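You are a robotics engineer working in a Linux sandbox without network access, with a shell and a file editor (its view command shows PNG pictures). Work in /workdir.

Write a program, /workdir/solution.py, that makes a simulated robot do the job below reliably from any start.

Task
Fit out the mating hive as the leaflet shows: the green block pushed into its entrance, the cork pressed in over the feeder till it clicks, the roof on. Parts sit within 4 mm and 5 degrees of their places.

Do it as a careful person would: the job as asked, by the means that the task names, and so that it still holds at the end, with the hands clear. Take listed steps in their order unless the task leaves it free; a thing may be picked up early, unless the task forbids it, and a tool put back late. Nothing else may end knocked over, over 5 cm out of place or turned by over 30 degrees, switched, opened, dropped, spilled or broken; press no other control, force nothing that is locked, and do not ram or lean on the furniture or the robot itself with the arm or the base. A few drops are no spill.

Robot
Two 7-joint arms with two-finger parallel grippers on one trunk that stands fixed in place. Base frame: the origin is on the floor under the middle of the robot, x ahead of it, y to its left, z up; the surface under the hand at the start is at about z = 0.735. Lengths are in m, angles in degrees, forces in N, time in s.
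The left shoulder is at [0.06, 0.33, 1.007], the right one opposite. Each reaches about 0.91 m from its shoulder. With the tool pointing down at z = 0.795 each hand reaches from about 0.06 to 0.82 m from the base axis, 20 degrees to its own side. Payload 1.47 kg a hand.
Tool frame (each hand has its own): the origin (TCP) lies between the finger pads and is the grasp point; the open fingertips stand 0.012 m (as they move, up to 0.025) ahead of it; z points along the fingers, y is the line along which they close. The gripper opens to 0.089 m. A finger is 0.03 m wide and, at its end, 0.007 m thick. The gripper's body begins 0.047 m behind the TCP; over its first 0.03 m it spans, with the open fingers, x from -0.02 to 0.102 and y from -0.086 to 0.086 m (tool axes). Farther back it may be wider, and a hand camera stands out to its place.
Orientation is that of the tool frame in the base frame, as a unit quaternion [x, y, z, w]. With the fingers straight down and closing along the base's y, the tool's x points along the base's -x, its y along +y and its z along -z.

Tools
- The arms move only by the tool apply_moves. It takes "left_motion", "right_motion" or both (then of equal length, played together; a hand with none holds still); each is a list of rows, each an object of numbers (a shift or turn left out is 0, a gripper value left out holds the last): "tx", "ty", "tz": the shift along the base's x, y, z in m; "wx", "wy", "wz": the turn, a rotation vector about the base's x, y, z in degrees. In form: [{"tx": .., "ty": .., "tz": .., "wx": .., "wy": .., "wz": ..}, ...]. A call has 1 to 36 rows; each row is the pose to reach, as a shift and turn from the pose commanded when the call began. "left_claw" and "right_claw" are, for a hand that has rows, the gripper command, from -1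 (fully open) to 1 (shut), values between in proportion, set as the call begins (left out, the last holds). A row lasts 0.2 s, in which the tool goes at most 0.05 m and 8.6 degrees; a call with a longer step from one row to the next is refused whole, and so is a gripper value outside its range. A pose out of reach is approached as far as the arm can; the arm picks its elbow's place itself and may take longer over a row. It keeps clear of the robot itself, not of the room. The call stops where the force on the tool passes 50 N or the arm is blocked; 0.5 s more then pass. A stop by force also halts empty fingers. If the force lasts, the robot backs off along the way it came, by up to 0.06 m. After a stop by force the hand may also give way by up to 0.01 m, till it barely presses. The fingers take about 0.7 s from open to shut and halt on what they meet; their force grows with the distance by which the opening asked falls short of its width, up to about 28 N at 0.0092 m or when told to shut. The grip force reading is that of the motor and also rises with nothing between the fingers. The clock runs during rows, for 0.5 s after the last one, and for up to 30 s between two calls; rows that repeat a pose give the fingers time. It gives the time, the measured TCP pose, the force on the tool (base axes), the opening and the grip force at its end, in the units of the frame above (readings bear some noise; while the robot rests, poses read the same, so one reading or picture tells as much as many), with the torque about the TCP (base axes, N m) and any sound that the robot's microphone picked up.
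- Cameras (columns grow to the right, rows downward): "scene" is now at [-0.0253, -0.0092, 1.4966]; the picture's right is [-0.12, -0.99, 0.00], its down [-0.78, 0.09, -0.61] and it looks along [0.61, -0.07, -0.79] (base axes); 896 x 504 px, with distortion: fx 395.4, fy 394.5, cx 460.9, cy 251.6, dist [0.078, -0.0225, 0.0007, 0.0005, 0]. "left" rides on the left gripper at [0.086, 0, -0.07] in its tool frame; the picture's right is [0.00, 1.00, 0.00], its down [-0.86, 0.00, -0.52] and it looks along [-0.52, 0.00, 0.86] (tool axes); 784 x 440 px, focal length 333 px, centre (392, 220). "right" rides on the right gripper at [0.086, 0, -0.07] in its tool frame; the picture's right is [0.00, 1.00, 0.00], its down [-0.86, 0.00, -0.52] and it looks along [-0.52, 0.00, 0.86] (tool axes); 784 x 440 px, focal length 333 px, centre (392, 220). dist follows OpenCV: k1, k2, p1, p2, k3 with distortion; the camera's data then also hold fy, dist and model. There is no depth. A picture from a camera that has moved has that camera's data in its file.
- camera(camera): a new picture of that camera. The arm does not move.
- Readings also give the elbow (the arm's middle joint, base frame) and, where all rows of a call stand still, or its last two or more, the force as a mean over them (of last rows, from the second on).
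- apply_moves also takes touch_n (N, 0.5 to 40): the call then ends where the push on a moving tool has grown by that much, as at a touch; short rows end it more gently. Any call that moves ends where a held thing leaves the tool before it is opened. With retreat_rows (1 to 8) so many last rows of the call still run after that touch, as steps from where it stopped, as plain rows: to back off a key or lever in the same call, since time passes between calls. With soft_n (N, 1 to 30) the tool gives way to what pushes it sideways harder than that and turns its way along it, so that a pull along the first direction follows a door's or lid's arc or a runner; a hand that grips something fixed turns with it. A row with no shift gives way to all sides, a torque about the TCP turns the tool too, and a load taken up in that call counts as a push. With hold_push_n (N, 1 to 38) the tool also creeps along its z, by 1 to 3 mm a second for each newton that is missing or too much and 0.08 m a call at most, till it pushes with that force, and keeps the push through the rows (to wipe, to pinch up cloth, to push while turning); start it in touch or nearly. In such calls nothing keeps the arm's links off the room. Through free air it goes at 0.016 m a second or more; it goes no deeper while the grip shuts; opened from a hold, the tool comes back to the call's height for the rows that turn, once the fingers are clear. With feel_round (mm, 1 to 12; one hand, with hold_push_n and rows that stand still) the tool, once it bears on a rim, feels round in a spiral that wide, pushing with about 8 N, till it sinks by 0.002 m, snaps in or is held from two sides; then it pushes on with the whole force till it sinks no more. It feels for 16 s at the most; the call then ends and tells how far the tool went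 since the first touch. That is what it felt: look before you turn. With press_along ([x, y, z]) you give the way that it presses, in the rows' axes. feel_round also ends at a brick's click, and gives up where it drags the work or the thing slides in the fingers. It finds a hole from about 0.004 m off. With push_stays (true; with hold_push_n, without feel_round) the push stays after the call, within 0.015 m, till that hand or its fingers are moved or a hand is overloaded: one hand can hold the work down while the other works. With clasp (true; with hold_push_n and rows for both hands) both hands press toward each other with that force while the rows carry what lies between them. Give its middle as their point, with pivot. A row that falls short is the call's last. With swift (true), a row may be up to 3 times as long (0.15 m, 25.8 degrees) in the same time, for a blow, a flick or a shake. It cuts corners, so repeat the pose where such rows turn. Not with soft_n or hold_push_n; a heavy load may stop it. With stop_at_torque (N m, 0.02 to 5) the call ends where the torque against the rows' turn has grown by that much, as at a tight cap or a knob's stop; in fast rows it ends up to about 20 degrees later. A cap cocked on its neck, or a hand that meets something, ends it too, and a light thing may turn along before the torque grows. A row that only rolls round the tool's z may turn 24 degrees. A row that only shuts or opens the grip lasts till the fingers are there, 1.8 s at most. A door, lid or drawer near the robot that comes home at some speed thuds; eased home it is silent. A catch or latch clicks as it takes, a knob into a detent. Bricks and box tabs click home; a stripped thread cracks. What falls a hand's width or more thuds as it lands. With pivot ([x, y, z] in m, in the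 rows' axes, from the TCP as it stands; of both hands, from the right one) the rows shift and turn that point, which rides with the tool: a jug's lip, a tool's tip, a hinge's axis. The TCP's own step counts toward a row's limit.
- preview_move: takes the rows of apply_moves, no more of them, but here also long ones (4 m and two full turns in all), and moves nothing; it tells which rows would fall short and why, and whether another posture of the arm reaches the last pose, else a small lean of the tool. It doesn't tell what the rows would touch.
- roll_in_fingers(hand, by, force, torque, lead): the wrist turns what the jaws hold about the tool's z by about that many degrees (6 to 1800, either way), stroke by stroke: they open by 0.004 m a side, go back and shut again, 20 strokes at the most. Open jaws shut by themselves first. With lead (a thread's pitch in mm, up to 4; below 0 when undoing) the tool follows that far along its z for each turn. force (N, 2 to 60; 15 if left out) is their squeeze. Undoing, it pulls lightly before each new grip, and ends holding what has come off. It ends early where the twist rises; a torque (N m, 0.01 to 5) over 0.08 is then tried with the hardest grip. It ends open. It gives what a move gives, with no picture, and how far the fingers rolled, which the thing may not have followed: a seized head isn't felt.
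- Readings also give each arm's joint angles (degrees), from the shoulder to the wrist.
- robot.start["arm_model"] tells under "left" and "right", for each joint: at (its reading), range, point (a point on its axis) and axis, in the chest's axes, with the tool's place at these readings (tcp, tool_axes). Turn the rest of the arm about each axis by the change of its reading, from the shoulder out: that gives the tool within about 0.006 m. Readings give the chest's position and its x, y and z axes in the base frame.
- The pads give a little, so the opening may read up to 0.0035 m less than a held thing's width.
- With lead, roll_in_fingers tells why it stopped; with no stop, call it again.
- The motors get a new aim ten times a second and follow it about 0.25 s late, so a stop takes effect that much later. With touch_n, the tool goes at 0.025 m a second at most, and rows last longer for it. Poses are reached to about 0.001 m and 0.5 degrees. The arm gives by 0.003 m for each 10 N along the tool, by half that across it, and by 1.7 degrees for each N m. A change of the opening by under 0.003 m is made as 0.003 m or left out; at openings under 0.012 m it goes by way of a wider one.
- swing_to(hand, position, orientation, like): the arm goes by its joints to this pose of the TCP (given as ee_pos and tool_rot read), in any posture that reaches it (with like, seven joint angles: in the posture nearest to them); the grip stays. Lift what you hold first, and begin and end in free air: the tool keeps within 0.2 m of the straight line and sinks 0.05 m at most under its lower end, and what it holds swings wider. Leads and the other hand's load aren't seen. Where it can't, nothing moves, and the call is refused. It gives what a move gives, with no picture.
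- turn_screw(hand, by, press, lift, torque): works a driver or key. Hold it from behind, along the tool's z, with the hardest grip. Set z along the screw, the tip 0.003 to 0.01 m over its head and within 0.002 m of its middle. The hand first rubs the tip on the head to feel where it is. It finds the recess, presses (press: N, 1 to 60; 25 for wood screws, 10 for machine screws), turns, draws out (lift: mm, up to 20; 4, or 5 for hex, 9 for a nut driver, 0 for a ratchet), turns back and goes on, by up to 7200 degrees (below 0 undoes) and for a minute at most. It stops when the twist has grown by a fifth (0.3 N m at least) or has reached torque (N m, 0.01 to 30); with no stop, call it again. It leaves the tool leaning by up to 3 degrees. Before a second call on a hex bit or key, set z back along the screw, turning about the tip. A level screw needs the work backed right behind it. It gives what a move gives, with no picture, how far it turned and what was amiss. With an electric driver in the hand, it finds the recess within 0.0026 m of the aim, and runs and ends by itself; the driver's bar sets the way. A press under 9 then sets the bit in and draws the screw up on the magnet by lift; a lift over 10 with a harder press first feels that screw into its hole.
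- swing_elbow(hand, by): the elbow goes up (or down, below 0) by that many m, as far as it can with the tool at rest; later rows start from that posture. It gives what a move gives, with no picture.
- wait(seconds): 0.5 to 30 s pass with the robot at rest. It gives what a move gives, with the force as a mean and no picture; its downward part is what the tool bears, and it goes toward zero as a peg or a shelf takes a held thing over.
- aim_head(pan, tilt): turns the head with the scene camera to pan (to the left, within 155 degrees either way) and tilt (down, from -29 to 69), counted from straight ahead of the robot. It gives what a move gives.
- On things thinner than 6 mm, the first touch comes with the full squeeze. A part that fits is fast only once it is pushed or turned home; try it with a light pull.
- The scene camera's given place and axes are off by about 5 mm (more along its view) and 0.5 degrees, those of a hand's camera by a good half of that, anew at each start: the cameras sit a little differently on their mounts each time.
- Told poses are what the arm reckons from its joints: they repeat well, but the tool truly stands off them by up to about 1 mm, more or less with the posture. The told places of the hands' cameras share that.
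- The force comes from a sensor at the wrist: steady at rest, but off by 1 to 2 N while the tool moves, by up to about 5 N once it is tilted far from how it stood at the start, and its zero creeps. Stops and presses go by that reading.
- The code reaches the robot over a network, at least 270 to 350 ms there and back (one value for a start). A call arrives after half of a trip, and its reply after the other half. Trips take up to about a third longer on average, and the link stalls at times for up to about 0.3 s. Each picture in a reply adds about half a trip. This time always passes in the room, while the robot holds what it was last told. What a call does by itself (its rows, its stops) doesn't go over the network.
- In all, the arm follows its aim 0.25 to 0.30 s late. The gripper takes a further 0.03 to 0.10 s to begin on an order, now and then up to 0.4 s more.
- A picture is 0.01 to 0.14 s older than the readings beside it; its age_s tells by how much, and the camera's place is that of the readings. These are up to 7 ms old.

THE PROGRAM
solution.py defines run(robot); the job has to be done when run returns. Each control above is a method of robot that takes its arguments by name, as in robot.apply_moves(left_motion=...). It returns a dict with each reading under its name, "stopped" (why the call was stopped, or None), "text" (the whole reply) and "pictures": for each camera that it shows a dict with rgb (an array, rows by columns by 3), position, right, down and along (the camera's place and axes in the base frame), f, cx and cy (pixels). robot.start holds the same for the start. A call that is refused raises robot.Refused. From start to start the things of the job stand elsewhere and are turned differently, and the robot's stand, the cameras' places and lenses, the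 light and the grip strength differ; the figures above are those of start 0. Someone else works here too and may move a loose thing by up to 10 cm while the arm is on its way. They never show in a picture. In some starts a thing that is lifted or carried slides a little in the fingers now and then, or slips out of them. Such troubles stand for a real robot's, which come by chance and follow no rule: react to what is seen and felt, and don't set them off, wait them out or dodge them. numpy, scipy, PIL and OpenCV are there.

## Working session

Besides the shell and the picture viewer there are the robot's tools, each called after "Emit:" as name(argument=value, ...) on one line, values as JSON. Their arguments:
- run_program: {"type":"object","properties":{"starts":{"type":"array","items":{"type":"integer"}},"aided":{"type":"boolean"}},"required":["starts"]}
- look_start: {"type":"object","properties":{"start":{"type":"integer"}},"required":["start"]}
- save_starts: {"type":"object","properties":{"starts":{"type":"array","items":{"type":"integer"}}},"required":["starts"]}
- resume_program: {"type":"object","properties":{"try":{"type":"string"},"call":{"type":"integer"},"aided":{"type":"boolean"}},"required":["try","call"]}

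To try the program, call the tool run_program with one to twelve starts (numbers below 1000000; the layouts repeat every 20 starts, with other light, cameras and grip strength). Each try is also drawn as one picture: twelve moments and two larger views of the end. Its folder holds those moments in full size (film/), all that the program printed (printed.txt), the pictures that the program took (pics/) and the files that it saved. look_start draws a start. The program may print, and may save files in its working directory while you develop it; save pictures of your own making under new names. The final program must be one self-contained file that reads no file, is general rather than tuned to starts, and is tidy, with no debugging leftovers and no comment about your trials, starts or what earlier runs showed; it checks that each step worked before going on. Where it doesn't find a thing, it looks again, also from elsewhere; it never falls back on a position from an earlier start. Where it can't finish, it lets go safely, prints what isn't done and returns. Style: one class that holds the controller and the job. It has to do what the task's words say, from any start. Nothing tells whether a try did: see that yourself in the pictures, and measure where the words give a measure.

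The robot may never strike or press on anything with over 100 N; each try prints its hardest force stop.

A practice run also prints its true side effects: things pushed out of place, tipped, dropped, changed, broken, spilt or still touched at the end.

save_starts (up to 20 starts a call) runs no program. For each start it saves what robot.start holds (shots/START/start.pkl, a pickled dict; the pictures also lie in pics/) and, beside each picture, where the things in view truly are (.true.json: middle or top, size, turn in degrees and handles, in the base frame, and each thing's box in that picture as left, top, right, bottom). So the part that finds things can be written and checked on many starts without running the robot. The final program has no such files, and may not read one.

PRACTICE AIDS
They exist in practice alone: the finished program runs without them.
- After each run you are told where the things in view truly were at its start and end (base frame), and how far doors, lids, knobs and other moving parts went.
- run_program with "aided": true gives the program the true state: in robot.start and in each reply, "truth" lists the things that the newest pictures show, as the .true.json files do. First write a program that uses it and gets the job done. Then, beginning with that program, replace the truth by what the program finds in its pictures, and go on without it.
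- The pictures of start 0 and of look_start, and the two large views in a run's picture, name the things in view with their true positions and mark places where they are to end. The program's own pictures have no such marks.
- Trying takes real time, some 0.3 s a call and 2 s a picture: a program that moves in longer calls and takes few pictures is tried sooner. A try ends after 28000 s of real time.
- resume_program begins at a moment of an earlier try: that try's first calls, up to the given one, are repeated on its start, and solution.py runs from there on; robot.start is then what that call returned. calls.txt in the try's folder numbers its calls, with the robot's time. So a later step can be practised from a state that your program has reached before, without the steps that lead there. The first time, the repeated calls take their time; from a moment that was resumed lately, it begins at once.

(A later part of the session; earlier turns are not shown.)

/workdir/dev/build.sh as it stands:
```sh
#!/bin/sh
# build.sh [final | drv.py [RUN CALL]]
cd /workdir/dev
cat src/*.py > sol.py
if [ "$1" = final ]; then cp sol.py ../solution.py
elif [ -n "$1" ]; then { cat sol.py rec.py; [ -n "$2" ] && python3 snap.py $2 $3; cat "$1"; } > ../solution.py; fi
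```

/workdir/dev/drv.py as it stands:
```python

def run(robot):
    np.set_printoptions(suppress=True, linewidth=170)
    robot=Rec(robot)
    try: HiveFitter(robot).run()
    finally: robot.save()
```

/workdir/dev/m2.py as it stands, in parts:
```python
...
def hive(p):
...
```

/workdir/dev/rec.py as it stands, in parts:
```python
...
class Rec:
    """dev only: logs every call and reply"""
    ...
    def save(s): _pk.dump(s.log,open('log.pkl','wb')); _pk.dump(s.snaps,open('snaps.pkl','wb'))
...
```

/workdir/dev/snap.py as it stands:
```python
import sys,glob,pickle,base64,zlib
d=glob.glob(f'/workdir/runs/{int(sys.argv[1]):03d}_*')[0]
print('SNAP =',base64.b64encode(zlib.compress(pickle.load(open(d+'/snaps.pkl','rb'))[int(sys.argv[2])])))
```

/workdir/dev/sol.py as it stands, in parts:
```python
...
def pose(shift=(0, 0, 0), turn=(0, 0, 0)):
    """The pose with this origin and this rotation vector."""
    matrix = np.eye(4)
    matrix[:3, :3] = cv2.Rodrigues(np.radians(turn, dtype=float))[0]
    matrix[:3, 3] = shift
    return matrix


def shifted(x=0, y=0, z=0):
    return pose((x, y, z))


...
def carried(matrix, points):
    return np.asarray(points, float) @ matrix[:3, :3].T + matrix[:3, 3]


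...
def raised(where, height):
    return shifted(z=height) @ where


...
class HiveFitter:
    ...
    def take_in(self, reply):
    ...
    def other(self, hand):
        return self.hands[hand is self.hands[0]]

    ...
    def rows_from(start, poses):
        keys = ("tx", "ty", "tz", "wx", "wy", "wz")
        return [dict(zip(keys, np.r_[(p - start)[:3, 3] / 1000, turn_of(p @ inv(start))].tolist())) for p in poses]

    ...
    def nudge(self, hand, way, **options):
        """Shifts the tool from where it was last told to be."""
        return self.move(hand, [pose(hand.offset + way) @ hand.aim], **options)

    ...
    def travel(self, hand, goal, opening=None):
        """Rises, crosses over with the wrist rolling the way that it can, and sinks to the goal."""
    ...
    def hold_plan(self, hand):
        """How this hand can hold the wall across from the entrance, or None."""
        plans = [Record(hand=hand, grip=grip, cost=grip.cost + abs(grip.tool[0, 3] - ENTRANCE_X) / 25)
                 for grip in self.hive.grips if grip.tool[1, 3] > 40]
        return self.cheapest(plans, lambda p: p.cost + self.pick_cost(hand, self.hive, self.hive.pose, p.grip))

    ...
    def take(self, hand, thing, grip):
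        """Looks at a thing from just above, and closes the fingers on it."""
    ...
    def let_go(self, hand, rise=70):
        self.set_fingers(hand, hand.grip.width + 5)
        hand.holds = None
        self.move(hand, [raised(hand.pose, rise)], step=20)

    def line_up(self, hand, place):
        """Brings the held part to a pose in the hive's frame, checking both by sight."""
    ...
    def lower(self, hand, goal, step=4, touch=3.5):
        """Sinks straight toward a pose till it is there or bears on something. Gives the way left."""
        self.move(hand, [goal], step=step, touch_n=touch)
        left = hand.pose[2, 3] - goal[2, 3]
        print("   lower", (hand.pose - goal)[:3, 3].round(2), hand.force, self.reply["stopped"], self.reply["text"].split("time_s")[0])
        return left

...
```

View /workdir/pics/a.png

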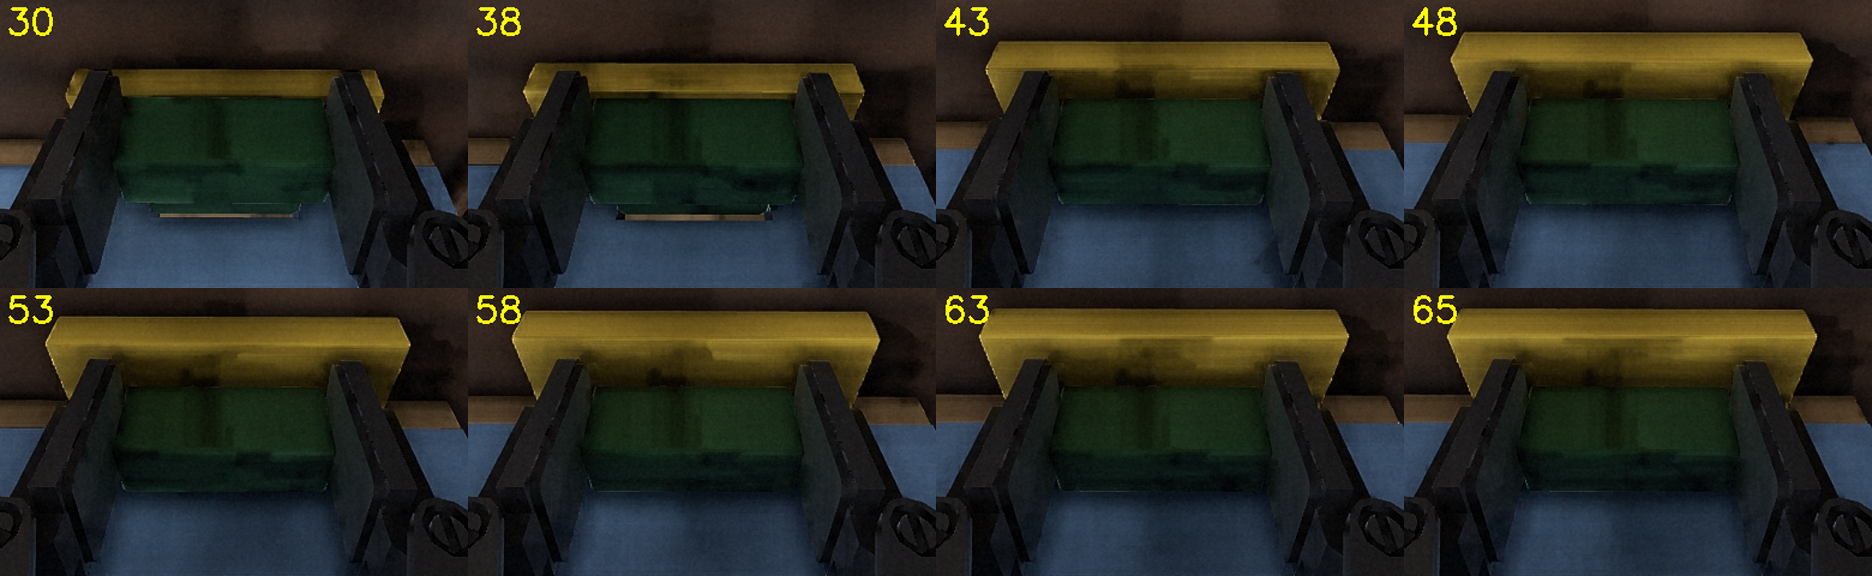

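```bash
cd /workdir/dev; export OMP_NUM_THREADS=1 OPENBLAS_NUM_THREADS=1
cat > e1.py <<'E'
class X(HiveFitter):
    def both(self, ways):
        o={}
        for h,w in ways:
            o[h.side+'_motion']=self.rows_from(np.eye(4),[pose(w*k/2) for k in (1,2)]); h.aim=pose(w)@h.aim
        self.take_in(self.robot.apply_moves(**o))
    def tr(self,hand):
        self.robot.camera(camera=hand.side);T=self.robot.truth['things'] if isinstance(self.robot.truth,dict) else self.robot.truth
        d={t['name']:t for t in T};h,b=d['hive box'],d['entrance block']
        H=pose(np.array(h['centre'])*1000,(0,0,h['yaw']))@shifted(y=20,z=-63)
        print('      TRUE',carried(inv(H),np.array(b['centre'])*1000).round(1),h['centre'],h['yaw'],h['tilt'],b['tilt'])
    def push_block(self, hand, seat):
        part, holder = hand.holds, self.other(hand)
        before = shifted(y=-22) @ seat
        self.travel(hand, self.hive.pose @ raised(before, 15) @ hand.grasp)
        self.take(holder, self.hive, self.hold_plan(holder).grip)
        holder.holds = None
        self.line_up(hand, raised(before, 4))
        self.lower(hand, self.hive.pose @ raised(before, -3) @ hand.grasp, 1.5, 2)
        print((inv(self.hive.pose) @ part.pose)[:3, 3].round(1))
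        H=self.hive.pose.copy();p0=holder.pose.copy()
        self.nudge(hand, H[:3,1]*12+(0,0,-.7), step=3)
        for k in range(14):
            self.both([(hand, H[:3,1]*3),(holder,H[:3,:3]@((0,-2,-.7) if k>1 else (0,0,0)))])
            print("   push", k, (inv(H) @ part.pose)[:3, 3].round(1), (hand.force@H[:3,:3]).round(1), (holder.force@H[:3,:3]).round(1), ((holder.pose-p0)[:3, 3]@H[:3,:3]).round(1),hand.opening,holder.opening)
            if k%2: self.tr(hand)
            if norm(hand.force)>36: break
        self.tr(hand)
        self.both([(hand, H[:3,1]*-2*(k-1)),(holder,H[:3,:3]@(0,2,.7)*(k-1))])
        print(hand.force,holder.force)
        self.let_go(hand,40);self.tr(hand)
        self.let_go(holder);self.tr(hand)
        raise SystemExit
def run(robot):
    np.set_printoptions(suppress=True, linewidth=170)
    robot=Rec(robot)
    try: robot.job=X(robot); robot.job.run()
    except SystemExit: pass
    finally: robot.save()
E
sh build.sh e1.py
```

```text
(no output)
```

Emit:
run_program(starts=[18,12,19,0,3,4], aided=true)

```text
start 18: the program ran to its end; ended at 117 s after 57 calls; force stops 0; side effects: none; picture: runs/007_start18/film.png
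truly, at the start (base frame, m): hive box middle [0.46, -0.132, 0.798], turned -89.0 degrees; wax frame middle [0.48, 0.194, 0.801], turned -90.0 degrees; wax frame middle [0.48, 0.152, 0.801], turned -90.0 degrees; wax frame middle [0.48, 0.11, 0.801], turned -90.0 degrees; wax frame middle [0.48, 0.068, 0.801], turned -90.0 degrees; queen excluder middle [0.48, 0.022, 0.796], turned -90.0 degrees; feeder tub middle [0.268, 0.187, 0.786], turned -138.0 degrees; entrance block middle [0.528, 0.275, 0.746], turned 138.0 degrees; crown board middle [0.268, -0.184, 0.747], turned -91.0 degrees; hive roof middle [0.453, -0.491, 0.776], turned 41.0 degrees; cork middle [0.344, 0.022, 0.747], turned 95.0 degrees; hive leaflet middle [0.735, -0.282, 0.868], turned -89.0 degrees
truly, at the end (base frame, m): hive box middle [0.46, -0.132, 0.798], turned -89.0 degrees; wax frame middle [0.48, 0.194, 0.801], turned -90.0 degrees; wax frame middle [0.48, 0.152, 0.801], turned -90.0 degrees; wax frame middle [0.48, 0.11, 0.801], turned -90.0 degrees; wax frame middle [0.48, 0.068, 0.801], turned -90.0 degrees; queen excluder middle [0.48, 0.022, 0.796], turned -90.0 degrees; feeder tub middle [0.268, 0.187, 0.786], turned -138.0 degrees; entrance block middle [0.407, -0.1, 0.758], turned -89.0 degrees; crown board middle [0.268, -0.184, 0.747], turned -91.0 degrees; hive roof middle [0.453, -0.491, 0.776], turned 41.0 degrees; cork middle [0.344, 0.022, 0.747], turned 95.0 degrees; hive leaflet middle [0.735, -0.282, 0.868], turned -89.0 degrees
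float64(1.0))]
leaflet [(np.float64(0.64), np.float64(0.74), np.float64(0.35))]
block 30.4 ('left', np.float64(1.7), False, 8, 53)
   see block [0.72 0.91 1.  ] 88 [ 0.21  0.01 -0.39] [-0.    0.   -0.82]
   grip 58.0 58 [-0.3 -0.3  0.3]
   see hive [0.79 0.86 0.93] 569 [-0.71 -0.01  0.17] [-0.01 -0.02 -0.02]
   grip 16.0 16 [-0.3  0.   1.2]
   held block 0.37 46 [-2.04 -0.05 -0.24] [ 0.01 -0.11 -0.01] [0.57 0.29 0.64 0.28 0.59 0.28]
   see hive [0.78 0.96 0.16] 107 [1.17 1.66 0.35] [-0.01 -0.02 -0.26]
   line up 10.7 0.31
   held block 0.44 56 [-0.14  0.02  0.08] [-0.02  0.04  0.01] [0.52 0.37 0.66 0.27 0.54 0.27]
   see hive [0.85 0.76 0.11] 94 [-0.17 -0.29  0.35] [-0.01 -0.02 -0.01]
   line up 0.68 0.29
   lower [ 0.12 -0.74  1.6 ] [0.2 0.3 0.8] stopped in row 5 (left hand): the force on the tool changed by as much as was asked; the commanded pose now lies on the row's line, as far along as the tool got 
[-34.4 -92.9  10.6]
   push 0 [-34.  -78.2  12.1] [ 1.5 -2.9  4.7] [-0.5  5.4  0.2] [ 0.3  1.1 -1. ] 58.0 16.0
   push 1 [-33.9 -76.8  12. ] [ 0.9 -4.4  3.6] [-0.1  4.3  0.3] [ 0.5  1.1 -0.9] 58.0 16.0
      TRUE [-34.  -79.4  24. ] [0.461, -0.133, 0.798] -89.0 0 1
   push 2 [-33.1 -75.   12.2] [-3.3 -7.3  4.3] [0.7 7.1 0.2] [ 1.   0.8 -0.9] 58.0 16.0
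   push 3 [-33.5 -72.3  12.8] [-1.2 -8.4  6.4] [0.6 9.3 0.6] [ 1.2  0.1 -1.9] 58.0 16.0
      TRUE [-33.9 -73.4  25. ] [0.46, -0.134, 0.798] -89.0 0 0
   push 4 [-33.  -71.3  12.8] [ -3.  -11.6   6.3] [ 0.3 12.5  0.3] [ 1.8 -0.3 -1.3] 58.0 16.0
   push 5 [-32.2 -70.9  13. ] [ -5.  -17.    9.5] [ 1.2 15.8  0.6] [ 2.8 -0.6 -1.5] 58.0 16.0
      TRUE [-33.9 -71.4  25. ] [0.459, -0.135, 0.798] -89.0 0 0
   push 6 [-31.5 -70.1  13. ] [ -3.2 -20.1   9.9] [ 0.2 19.2  0.4] [ 3.8 -1.2 -1.1] 58.0 16.0
   push 7 [-31.1 -70.   13. ] [ -5.  -24.2  11.5] [ 0.9 22.2  0.4] [ 4.3 -1.3 -1. ] 58.0 16.0
      TRUE [-33.9 -70.4  25. ] [0.459, -0.136, 0.798] -89.0 0 0
   push 8 [-30.7 -69.9  13.2] [ -6.3 -28.5  11.9] [ 1.7 24.6  0.4] [ 4.9 -1.7 -0.4] 58.0 16.0
   push 9 [-30.2 -69.7  13.4] [ -7.6 -31.3  11.2] [ 3.9 27.8  0.1] [ 5.3 -1.5  0.1] 58.0 16.0
      TRUE [-33.9 -70.4  24. ] [0.459, -0.137, 0.799] -89.0 1 0
   push 10 [-28.6 -68.9  13.7] [ -9.  -35.2  14.2] [ 5.1 30.9  0.3] [ 6.1 -1.8  1.1] 58.0 16.0
      TRUE [-33.9 -70.4  24. ] [0.459, -0.138, 0.799] -89.0 1 1
[-6.  -0.1  5.8] [ 6.6 -0.1  0.1]
      TRUE [-33.9 -72.4  23. ] [0.46, -0.132, 0.798] -89.0 0 0
      TRUE [-32.9 -72.4  23. ] [0.46, -0.132, 0.798] -89.0 0 0

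start 12: the program crashed; ended at 73 s after 23 calls; force stops 0; side effects: porch hive block is still touched; picture: runs/007_start12/film.png
truly, at the start (base frame, m): hive box middle [0.475, -0.211, 0.798], turned -82.0 degrees; wax frame middle [0.48, 0.144, 0.801], turned -90.0 degrees; wax frame middle [0.48, 0.102, 0.801], turned -90.0 degrees; wax frame middle [0.48, 0.06, 0.801], turned -90.0 degrees; wax frame middle [0.48, 0.018, 0.801], turned -90.0 degrees; queen excluder middle [0.48, -0.028, 0.796], turned -90.0 degrees; feeder tub middle [0.268, 0.162, 0.786], turned -93.0 degrees; entrance block middle [0.265, -0.01, 0.746], turned 175.0 degrees; crown board middle [0.273, -0.265, 0.747], turned -95.0 degrees; hive roof middle [0.436, -0.66, 0.776], turned 1.0 degrees; cork middle [0.341, 0.044, 0.747], turned 6.0 degrees; hive leaflet middle [0.716, -0.216, 0.868], turned -87.0 degrees
truly, at the end (base frame, m): hive box middle [0.485, -0.276, 0.798], turned -83.0 degrees; wax frame middle [0.48, 0.144, 0.801], turned -90.0 degrees; wax frame middle [0.48, 0.102, 0.801], turned -90.0 degrees; wax frame middle [0.48, 0.06, 0.801], turned -90.0 degrees; wax frame middle [0.48, 0.018, 0.801], turned -90.0 degrees; queen excluder middle [0.48, -0.028, 0.796], turned -90.0 degrees; feeder tub middle [0.268, 0.162, 0.786], turned -93.0 degrees; entrance block middle [0.397, -0.186, 0.774], turned -81.0 degrees; crown board middle [0.273, -0.265, 0.747], turned -95.0 degrees; hive roof middle [0.436, -0.66, 0.776], turned 1.0 degrees; cork middle [0.341, 0.044, 0.747], turned 6.0 degrees; hive leaflet middle [0.716, -0.216, 0.868], turned -87.0 degrees
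4(0.8), np.float64(0.84), np.float64(0.97))]
rack [(np.float64(0.69), np.float64(0.8), np.float64(1.0)), (np.float64(0.68), np.float64(0.79), np.float64(0.96)), (np.float64(0.91), np.float64(0.77), np.float64(0.8)), (np.float64(0.79), np.float64(0.8), np.float64(0.59))]
board [(np.float64(0.9), np.float64(0.97), np.float64(0.94)), (np.float64(0.71), np.float64(0.89), np.float64(0.58)), (np.float64(0.96), np.float64(0.97), np.float64(1.0)), (np.float64(0.7), np.float64(0.94), np.float64(0.5))]
roof [(np.float64(1.0), np.float64(0.98), np.float64(0.95)), (np.float64(0.99), np.float64(0.98), np.float64(0.3))]
feeder [(np.float64(0.79), np.float64(0.75), np.float64(1.0)), (np.float64(0.8), np.float64(0.72), np.float64(0.5)), (np.float64(1.0), np.float64(0.98), np.float64(0.65))]
block [(np.float64(0.73), np.float64(0.77), np.float64(0.52)), (np.float64(0.91), np.float64(0.89), np.float64(0.94)), (np.float64(0.89), np.float64(0.88), np.float64(1.0))]
cork [(np.float64(0.8), np.float64(0.9), np.float64(1.0)), (np.float64(0.74), np.float64(0.87), np.float64(1.0))]
leaflet [(np.float64(0.78), np.float64(0.7), np.float64(0.24)), (np.float64(0.87), np.float64(0.74), np.float64(0.23)), (np.float64(0.66), np.float64(0.8), np.float64(0.33))]
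block 30.8 ('left', np.float64(2.4), False, 15, -38)
   see block [0.78 0.92 1.  ] 154 [ 0.04  1.49 -0.33] [ 0.01  0.   -0.38]
   grip 57.9 58 [0.1 0.  0.3]
   see hive [0.19 0.36 0.93] 152 [-2.38  1.86 -0.47] [ 0.    0.01 -0.83]
the hive isn't where it was
Traceback (most recent call last):
  File "solution.py", line 1185, in run
    try: robot.job=X(robot); robot.job.run()
                             ~~~~~~~~~~~~~^^
  File "solution.py", line 1106, in run
    self.install(part)
    ~~~~~~~~~~~~^^^^^^
  File "solution.py", line 1095, in install
    (self.push_block if part.name == "block" else self.insert)(plan.hand, plan.seat)
    ~~~~~~~~~~~~~~~~~~~~~~~~~~~~~~~~~~~~~~~~~~~~~~~~~~~~~~~~~~^^^^^^^^^^^^^^^^^^^^^^
  File "solution.py", line 1164, in push_block
    self.take(holder, self.hive, self.hold_plan(holder).grip)
    ~~~~~~~~~^^^^^^^^^^^^^^^^^^^^^^^^^^^^^^^^^^^^^^^^^^^^^^^^
  File "solution.py", line 970, in take
    raise Setback(f"the {thing.name} isn't where it was")
RuntimeError: the hive isn't where it was

start 19: the program crashed; ended at 71 s after 23 calls; force stops 0; side effects: porch hive block is still touched; picture: runs/007_start19/film.png
truly, at the start (base frame, m): hive box middle [0.534, -0.173, 0.798], turned -84.0 degrees; wax frame middle [0.53, 0.244, 0.801], turned -90.0 degrees; wax frame middle [0.53, 0.202, 0.801], turned -90.0 degrees; wax frame middle [0.53, 0.16, 0.801], turned -90.0 degrees; wax frame middle [0.53, 0.118, 0.801], turned -90.0 degrees; queen excluder middle [0.53, 0.072, 0.796], turned -90.0 degrees; feeder tub middle [0.365, 0.217, 0.786], turned -21.0 degrees; entrance block middle [0.344, 0.081, 0.746], turned -12.0 degrees; crown board middle [0.324, -0.139, 0.747], turned -93.0 degrees; hive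 roof middle [0.43, -0.434, 0.776], turned -19.0 degrees; cork middle [0.618, -0.014, 0.747], turned 90.0 degrees; hive leaflet middle [0.805, -0.153, 0.868], turned -87.0 degrees
truly, at the end (base frame, m): hive box middle [0.566, -0.234, 0.798], turned -84.0 degrees; wax frame middle [0.53, 0.244, 0.801], turned -90.0 degrees; wax frame middle [0.53, 0.202, 0.801], turned -90.0 degrees; wax frame middle [0.53, 0.16, 0.801], turned -90.0 degrees; wax frame middle [0.53, 0.118, 0.801], turned -90.0 degrees; queen excluder middle [0.53, 0.072, 0.796], turned -90.0 degrees; feeder tub middle [0.365, 0.217, 0.786], turned -21.0 degrees; entrance block middle [0.46, -0.146, 0.774], turned -83.0 degrees; crown board middle [0.324, -0.139, 0.747], turned -93.0 degrees; hive roof middle [0.43, -0.434, 0.776], turned -19.0 degrees; cork middle [0.618, -0.014, 0.747], turned 90.0 degrees; hive leaflet middle [0.805, -0.153, 0.868], turned -87.0 degrees
oat64(0.69), np.float64(0.7), np.float64(1.0)), (np.float64(0.75), np.float64(0.73), np.float64(1.0)), (np.float64(0.83), np.float64(0.77), np.float64(0.52)), (np.float64(0.86), np.float64(0.65), np.float64(0.39))]
board [(np.float64(0.87), np.float64(0.66), np.float64(0.73)), (np.float64(0.83), np.float64(0.91), np.float64(1.0)), (np.float64(0.96), np.float64(0.9), np.float64(0.64)), (np.float64(0.65), np.float64(0.61), np.float64(0.54))]
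roof [(np.float64(0.89), np.float64(0.68), np.float64(0.22)), (np.float64(1.0), np.float64(0.92), np.float64(1.0)), (np.float64(1.0), np.float64(0.9), np.float64(0.98))]
feeder [(np.float64(0.83), np.float64(0.83), np.float64(1.0)), (np.float64(0.91), np.float64(0.85), np.float64(1.0)), (np.float64(1.0), np.float64(0.88), np.float64(0.29))]
block [(np.float64(0.73), np.float64(0.66), np.float64(1.0)), (np.float64(0.82), np.float64(0.73), np.float64(0.16)), (np.float64(0.95), np.float64(0.8), np.float64(1.0)), (np.float64(0.95), np.float64(0.71), np.float64(1.0))]
cork [(np.float64(0.69), np.float64(0.82), np.float64(1.0)), (np.float64(0.7), np.float64(0.8), np.float64(1.0))]
leaflet [(np.float64(0.74), np.float64(0.59), np.float64(0.11)), (np.float64(0.94), np.float64(0.73), np.float64(0.15))]
block 31.5 ('left', np.float64(1.7), False, 8, -58)
   see block [0.65 0.56 1.  ] 79 [-2.87 -1.   -0.38] [ 0.   -0.   -0.32]
   grip 58.1 58 [ 0.1 -0.1  0. ]
   see hive [0.04 0.25 0.93] 31 [ 7.67 -0.84  0.03] [ 0.   -0.    2.36]
the hive isn't where it was
Traceback (most recent call last):
  File "solution.py", line 1185, in run
    try: robot.job=X(robot); robot.job.run()
                             ~~~~~~~~~~~~~^^
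  File "solution.py", line 1106, in run
    self.install(part)
    ~~~~~~~~~~~~^^^^^^
  File "solution.py", line 1095, in install
    (self.push_block if part.name == "block" else self.insert)(plan.hand, plan.seat)
    ~~~~~~~~~~~~~~~~~~~~~~~~~~~~~~~~~~~~~~~~~~~~~~~~~~~~~~~~~~^^^^^^^^^^^^^^^^^^^^^^
  File "solution.py", line 1164, in push_block
    self.take(holder, self.hive, self.hold_plan(holder).grip)
    ~~~~~~~~~^^^^^^^^^^^^^^^^^^^^^^^^^^^^^^^^^^^^^^^^^^^^^^^^
  File "solution.py", line 970, in take
    raise Setback(f"the {thing.name} isn't where it was")
RuntimeError: the hive isn't where it was

start 0: the program ran to its end; ended at 112 s after 57 calls; force stops 0; side effects: none; picture: runs/007_start0/film.png
truly, at the start (base frame, m): hive box middle [0.609, -0.225, 0.798], turned -85.0 degrees; wax frame middle [0.63, 0.144, 0.801], turned -90.0 degrees; wax frame middle [0.63, 0.102, 0.801], turned -90.0 degrees; wax frame middle [0.63, 0.06, 0.801], turned -90.0 degrees; wax frame middle [0.63, 0.018, 0.801], turned -90.0 degrees; queen excluder middle [0.63, -0.028, 0.796], turned -90.0 degrees; feeder tub middle [0.418, 0.251, 0.786], turned -99.0 degrees; entrance block middle [0.578, 0.287, 0.746], turned 90.0 degrees; crown board middle [0.42, -0.288, 0.747], turned -85.0 degrees; hive roof middle [0.623, -0.528, 0.776], turned 73.0 degrees; cork middle [0.374, -0.068, 0.747], turned 85.0 degrees
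truly, at the end (base frame, m): hive box middle [0.609, -0.225, 0.798], turned -85.0 degrees; wax frame middle [0.63, 0.144, 0.801], turned -90.0 degrees; wax frame middle [0.63, 0.102, 0.801], turned -90.0 degrees; wax frame middle [0.63, 0.06, 0.801], turned -90.0 degrees; wax frame middle [0.63, 0.018, 0.801], turned -90.0 degrees; queen excluder middle [0.63, -0.028, 0.796], turned -90.0 degrees; feeder tub middle [0.418, 0.251, 0.786], turned -99.0 degrees; entrance block middle [0.554, -0.195, 0.758], turned -85.0 degrees; crown board middle [0.42, -0.288, 0.747], turned -85.0 degrees; hive roof middle [0.623, -0.528, 0.776], turned 73.0 degrees; cork middle [0.374, -0.068, 0.747], turned 85.0 degrees; hive leaflet middle [0.901, -0.192, 0.868], turned -90.0 degrees
oat64(0.5), np.float64(0.11)), (np.float64(0.63), np.float64(0.57), np.float64(0.11))]
block 31.1 ('left', np.float64(2.5), False, 12, 4)
   see block [0.7  0.56 1.  ] 99 [0.43 1.21 0.1 ] [0.01 0.   0.1 ]
   grip 58.0 58 [0.1 0.1 0.4]
   see hive [0.81 0.79 0.94] 643 [-0.51 -0.01 -0.28] [ 0.04  0.02 -0.09]
   grip 16.1 16 [-1.7 -0.2  1. ]
   held block 0.53 55 [-1.17  0.01  0.27] [-0.01  0.22  0.01] [0.53 0.28 0.64 0.27 0.54 0.27]
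   see hive [0.79 0.91 0.19] 126 [ 1.4   1.66 -0.1 ] [ 0.   -0.01 -0.17]
   line up 11.25 0.62
   held block 0.61 69 [-0.3  -0.12  0.24] [-0.03  0.14  0.06] [0.4  0.23 0.53 0.25 0.44 0.25]
   see hive [0.88 0.89 0.15] 111 [-0.23  0.12 -0.17] [ 0.01 -0.02  0.02]
   line up 0.53 0.18
   lower [ 0.38 -0.68  2.13] [0.2 0.1 0.3] stopped in row 5 (left hand): the force on the tool changed by as much as was asked; the commanded pose now lies on the row's line, as far along as the tool got 
[-34.2 -92.7  11.1]
   push 0 [-34.1 -78.8  11.1] [-1.1 -1.4  3. ] [ 0.5  0.7 -0. ] [ 0.   0.2 -0. ] 58.0 16.1
   push 1 [-34.7 -75.1  11.2] [-0.5 -1.5  3.5] [ 0.2  0.9 -0. ] [ 0.   0.1 -0.1] 58.0 16.1
      TRUE [-35.  -76.2  23. ] [0.61, -0.225, 0.798] -85.0 0 0
   push 2 [-34.5 -72.4  11.1] [-0.2 -1.3  3.2] [0.1 3.9 0.2] [-0.2 -0.7 -0.1] 58.0 16.1
   push 3 [-33.9 -71.4  11.3] [-1.7 -4.4  4.6] [0.1 6.2 0.1] [ 0.6 -1.8  0.2] 58.0 16.1
      TRUE [-34.7 -71.7  23. ] [0.608, -0.226, 0.798] -86.0 0 0
   push 4 [-33.5 -71.6  11.3] [-4.6 -9.5  6.1] [-0.2  9.8 -0.1] [ 1.  -2.2  0.6] 58.0 16.1
   push 5 [-32.5 -71.4  11.2] [ -5.8 -13.9   5.9] [ 0.9 13.5 -0. ] [ 2.3 -2.7  1.2] 58.0 16.1
      TRUE [-33.6 -70.8  22. ] [0.608, -0.227, 0.799] -86.0 0 0
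   push 6 [-31.5 -71.4  11.1] [ -6.  -18.3   8.8] [ 1.2 16.2  0.9] [ 3.2 -2.9  1.9] 58.0 16.1
   push 7 [-30.8 -71.   11.4] [ -9.2 -23.1   9.3] [ 2.6 20.8  1.1] [ 3.7 -3.4  2.7] 58.0 16.1
      TRUE [-34.6 -70.7  23. ] [0.608, -0.229, 0.799] -86.0 1 1
   push 8 [-28.9 -70.5  11.8] [-10.  -26.8  10.3] [ 3.9 24.6  1.3] [ 5.6 -3.4  3.6] 58.0 16.1
   push 9 [-28.2 -70.1  11.6] [-11.5 -30.9  11. ] [ 4.2 28.   1.2] [ 6.1 -3.8  4.5] 58.0 16.1
      TRUE [-33.6 -69.8  22. ] [0.608, -0.231, 0.8] -86.0 2 2
   push 10 [-27.3 -69.3  12.3] [-11.7 -34.6  10.8] [ 5.1 31.3  1.4] [ 6.  -4.2  5. ] 58.0 16.1
      TRUE [-34.4 -69.2  21. ] [0.608, -0.232, 0.801] -85.0 2 2
[-2.  -0.7  2.5] [ 3.9  1.1 -2.6]
      TRUE [-34.7 -72.2  23. ] [0.609, -0.225, 0.798] -85.0 0 0
      TRUE [-34.7 -72.2  23. ] [0.609, -0.225, 0.798] -85.0 0 0

start 3: the program ran to its end; ended at 108 s after 58 calls; force stops 0; side effects: porch hive box is still touched; picture: runs/007_start3/film.png
truly, at the start (base frame, m): hive box middle [0.582, -0.171, 0.798], turned -83.0 degrees; wax frame middle [0.58, 0.194, 0.801], turned -90.0 degrees; wax frame middle [0.58, 0.152, 0.801], turned -90.0 degrees; wax frame middle [0.58, 0.11, 0.801], turned -90.0 degrees; wax frame middle [0.58, 0.068, 0.801], turned -90.0 degrees; queen excluder middle [0.58, 0.022, 0.796], turned -90.0 degrees; feeder tub middle [0.468, 0.241, 0.786], turned 167.0 degrees; entrance block middle [0.39, 0.087, 0.746], turned -145.0 degrees; crown board middle [0.393, -0.124, 0.747], turned -83.0 degrees; hive roof middle [0.508, -0.503, 0.776], turned -148.0 degrees; cork middle [0.686, 0.141, 0.747], turned 53.0 degrees
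truly, at the end (base frame, m): hive box middle [0.582, -0.171, 0.798], turned -83.0 degrees; wax frame middle [0.58, 0.194, 0.801], turned -90.0 degrees; wax frame middle [0.58, 0.152, 0.801], turned -90.0 degrees; wax frame middle [0.58, 0.11, 0.801], turned -90.0 degrees; wax frame middle [0.58, 0.068, 0.801], turned -90.0 degrees; queen excluder middle [0.58, 0.022, 0.796], turned -90.0 degrees; feeder tub middle [0.468, 0.241, 0.786], turned 167.0 degrees; entrance block middle [0.527, -0.143, 0.758], turned -83.0 degrees; crown board middle [0.393, -0.124, 0.747], turned -83.0 degrees; hive roof middle [0.508, -0.503, 0.776], turned -148.0 degrees; hive leaflet middle [0.804, -0.226, 0.868], turned -92.0 degrees
p 58.0 58 [ 0.4 -0.1  0.1]
   see hive [0.81 0.87 0.93] 609 [ 0.1  -0.81 -0.75] [-0.    0.16  0.02]
   grip 16.1 16 [-1.1 -0.4  1. ]
   held block 0.0 0 [0. 0. 0.] [0. 0. 0.] [2.  0.5 1.  0.3 0.7 0.3]
   see hive [0.48 0.85 0.3 ] 79 [ 0.22 -0.62  0.18] [ 0.02  0.   -0.2 ]
   line up 11.25 0.21
   held block 0.0 0 [0. 0. 0.] [0. 0. 0.] [2.  0.5 1.  0.3 0.7 0.3]
   see hive [0.6  0.57 0.22] 65 [-0.12  0.2  -0.01] [ 0.05 -0.   -0.02]
   line up 0.48 0.25
   lower [0.73 0.12 2.33] [ 0.4 -0.3  0.4] stopped in row 5 (left hand): the force on the tool changed by as much as was asked; the commanded pose now lies on the row's line, as far along as the tool got 
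[-35.1 -92.4  11.2]
   push 0 [-34.4 -78.4  11. ] [ 0.1 -0.8  2.6] [ 0.2  0.6 -0. ] [ 0.   0.1 -0. ] 58.0 16.1
   push 1 [-34.6 -75.5  10.9] [-0.  -0.9  2.6] [ 0.4 -0.8  0.8] [ 0.   0.1 -0. ] 58.0 16.1
      TRUE [-34.9 -74.2  23. ] [0.582, -0.171, 0.798] -83.0 0 0
   push 2 [-34.5 -72.9  11. ] [-1.2 -2.3  4.5] [-0.3  4.3 -0.2] [ 0.  -0.8 -0.1] 58.0 16.1
   push 3 [-33.8 -72.9  11.1] [-2.3 -7.5  5.9] [-0.1  7.6 -0. ] [ 0.7 -0.9  0.8] 58.0 16.1
      TRUE [-34.5 -71.2  23. ] [0.581, -0.172, 0.798] -83.0 0 0
   push 4 [-33.3 -73.2  11.1] [ -4.9 -11.5   8.5] [ 0.6  9.5 -0.1] [ 1.6 -1.6  1.1] 58.0 16.1
   push 5 [-32.9 -73.   11.1] [ -4.7 -15.1   7.5] [ 0.7 12.   0.9] [ 2.1 -2.1  1.9] 58.0 16.1
      TRUE [-34.5 -70.7  22. ] [0.58, -0.173, 0.799] -84.0 1 1
   push 6 [-32.7 -72.9  10.9] [ -6.  -18.8   8.8] [ 1.  15.4  1.7] [ 2.5 -2.3  2.5] 58.0 16.1
   push 7 [-32.6 -71.6  10.6] [ -6.4 -20.9   9.3] [ 1.1 16.9  3.2] [ 2.6 -2.9  3.8] 58.0 16.1
      TRUE [-33.5 -70.8  22. ] [0.58, -0.173, 0.8] -84.0 1 1
   push 8 [-32.9 -68.9   9.5] [ -7.  -21.4   8.5] [ 1.  19.3  4.1] [ 2.9 -3.7  5.1] 58.0 16.1
   push 9 [-32.7 -66.7   8.9] [ -6.4 -21.    6.5] [ 1.6 21.3  5.3] [ 2.9 -4.4  5.8] 58.0 16.1
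      TRUE [-33.4 -69.8  21. ] [0.579, -0.173, 0.801] -84.0 2 2
   push 10 [-32.  -66.6   8.8] [ -9.6 -26.1  10.7] [ 1.6 23.7  5.5] [ 3.7 -4.7  6.4] 58.0 16.1
   push 11 [-31.5 -66.5   8.9] [-10.9 -31.3  11.4] [ 2.6 27.   6. ] [ 4.3 -5.4  7.3] 58.0 16.1
      TRUE [-34.4 -69.7  21. ] [0.579, -0.175, 0.802] -84.0 2 2
   push 12 [-30.6 -66.    9.1] [-11.2 -34.3  11.6] [ 2.7 30.4  6.3] [ 5.1 -5.8  7.8] 58.0 16.1
      TRUE [-34.3 -68.7  21. ] [0.579, -0.176, 0.802] -84.0 3 3
[-1.8 -2.2  0.2] [ 2.3  0.3 -0.2]
      TRUE [-34.6 -72.2  23. ] [0.582, -0.171, 0.798] -83.0 0 0
      TRUE [-34.5 -71.2  23. ] [0.582, -0.171, 0.798] -83.0 0 0

start 4: the program ran to its end; ended at 111 s after 55 calls; force stops 0; side effects: none; picture: runs/007_start4/film.png
truly, at the start (base frame, m): hive box middle [0.578, -0.254, 0.798], turned -99.0 degrees; wax frame middle [0.58, 0.144, 0.801], turned -90.0 degrees; wax frame middle [0.58, 0.102, 0.801], turned -90.0 degrees; wax frame middle [0.58, 0.06, 0.801], turned -90.0 degrees; wax frame middle [0.58, 0.018, 0.801], turned -90.0 degrees; queen excluder middle [0.58, -0.028, 0.796], turned -90.0 degrees; feeder tub middle [0.416, 0.128, 0.786], turned 85.0 degrees; entrance block middle [0.588, 0.249, 0.746], turned 63.0 degrees; crown board middle [0.382, -0.272, 0.747], turned -93.0 degrees; hive roof middle [0.573, -0.568, 0.776], turned -162.0 degrees; cork middle [0.352, -0.081, 0.747], turned -178.0 degrees
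truly, at the end (base frame, m): hive box middle [0.578, -0.254, 0.798], turned -99.0 degrees; wax frame middle [0.58, 0.144, 0.801], turned -90.0 degrees; wax frame middle [0.58, 0.102, 0.801], turned -90.0 degrees; wax frame middle [0.58, 0.06, 0.801], turned -90.0 degrees; wax frame middle [0.58, 0.018, 0.801], turned -90.0 degrees; queen excluder middle [0.58, -0.028, 0.796], turned -90.0 degrees; feeder tub middle [0.416, 0.128, 0.786], turned 85.0 degrees; entrance block middle [0.524, -0.211, 0.758], turned -94.0 degrees; crown board middle [0.382, -0.272, 0.747], turned -93.0 degrees; hive roof middle [0.573, -0.568, 0.776], turned -162.0 degrees; cork middle [0.352, -0.081, 0.747], turned -178.0 degrees; hive leaflet middle [0.828, -0.156, 0.868], turned -97.0 degrees
cork [(np.float64(0.6), np.float64(0.68), np.float64(1.0)), (np.float64(0.65), np.float64(0.89), np.float64(1.0)), (np.float64(0.71), np.float64(0.88), np.float64(1.0))]
leaflet []
block 30.1 ('left', np.float64(2.4), False, 8, -18)
   see block [0.67 0.94 1.  ] 96 [-0.69  1.64  0.02] [ 0.   -0.   -0.46]
   grip 58.0 58 [-0.2  0.   0.3]
   see hive [0.79 0.91 0.93] 594 [ 0.68  0.07 -0.27] [ 0.1  -0.03 -0.07]
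   grip 16.1 16 [0.8 0.1 0.1]
   held block 0.46 48 [ 0.2 -0.   0.2] [ 0.01  0.11 -0.01] [0.71 0.47 0.74 0.29 0.57 0.29]
   see hive [0.76 0.86 0.19] 119 [-0.39 -2.   -0.81] [ 0.02  0.02 -0.15]
   line up 12.92 0.38
   held block 0.47 50 [-0.75  0.02  0.6 ] [ 0.04  0.46 -0.04] [0.66 0.42 0.7  0.29 0.56 0.29]
   see hive [0.81 0.87 0.16] 109 [-0.13  0.01 -0.36] [0.01 0.   0.02]
   line up 0.84 0.7
   lower [ 0.31 -0.37  2.21] [-0.4 -0.3  0.2] stopped in row 5 (left hand): the force on the tool changed by as much as was asked; the commanded pose now lies on the row's line, as far along as the tool got 
[-34.5 -92.7  11.2]
   push 0 [-34.  -78.5  11.3] [ 0.3 -2.8  3. ] [ 0.1  3.7 -0. ] [ 0.4  0.8 -1.1] 58.0 16.1
   push 1 [-34.5 -74.4  11.8] [ 0.6 -1.   2.7] [-0.5  2.9 -0.1] [ 0.4  0.7 -1.5] 58.0 16.1
      TRUE [-34.6 -76.1  24. ] [0.579, -0.254, 0.798] -99.0 0 1
   push 2 [-33.9 -71.7  11.9] [ 0.5 -5.6  5.4] [0.1 3.7 0.1] [ 0.5 -0.7 -1.9] 58.0 16.1
   push 3 [-33.2 -70.7  12.1] [-2.1 -9.9  7.1] [0.7 8.9 0.1] [ 1.8 -0.2 -1.7] 58.0 16.1
      TRUE [-34.3 -72.   24. ] [0.578, -0.255, 0.798] -99.0 0 1
   push 4 [-32.  -69.7  12.4] [ -4.2 -15.3   9.2] [ 1.1 13.  -0. ] [ 2.9 -0.3 -0.9] 58.0 16.1
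   push 5 [-30.9 -69.   12.8] [ -5.9 -20.4  11.5] [ 1.1 17.7 -0. ] [ 3.7 -0.3  0.2] 58.0 16.1
      TRUE [-33.5 -70.9  24. ] [0.578, -0.257, 0.799] -99.0 1 1
   push 6 [-30.1 -68.5  12.9] [ -5.5 -23.2  12.1] [ 1.7 19.9  0. ] [ 4.3 -0.1  0.8] 58.0 16.1
   push 7 [-29.2 -67.3  13.2] [ -7.5 -27.6  14.2] [ 1.9 24.4 -0.2] [ 5.5 -0.   1.6] 58.0 16.1
      TRUE [-33.6 -69.9  23. ] [0.579, -0.259, 0.8] -99.0 1 1
   push 8 [-27.1 -66.3  13.4] [ -5.8 -31.9  14.9] [ 3.  29.2 -3.1] [7.4 0.2 2.7] 58.0 16.1
   push 9 [-26.4 -65.8  13.8] [ -9.  -38.1  17.8] [ 3.5 32.5 -2.2] [7.9 0.1 3.2] 58.0 16.1
      TRUE [-33.6 -69.9  23. ] [0.579, -0.262, 0.801] -99.0 2 2
      TRUE [-33.6 -69.9  23. ] [0.579, -0.262, 0.801] -99.0 2 2
[-3.9 -2.7  6.8] [ 4.6 -0.3 -2.5]
      TRUE [-34.  -80.1  23. ] [0.578, -0.254, 0.798] -99.0 0 0
      TRUE [-34.  -80.1  23. ] [0.578, -0.254, 0.798] -99.0 0 0
```

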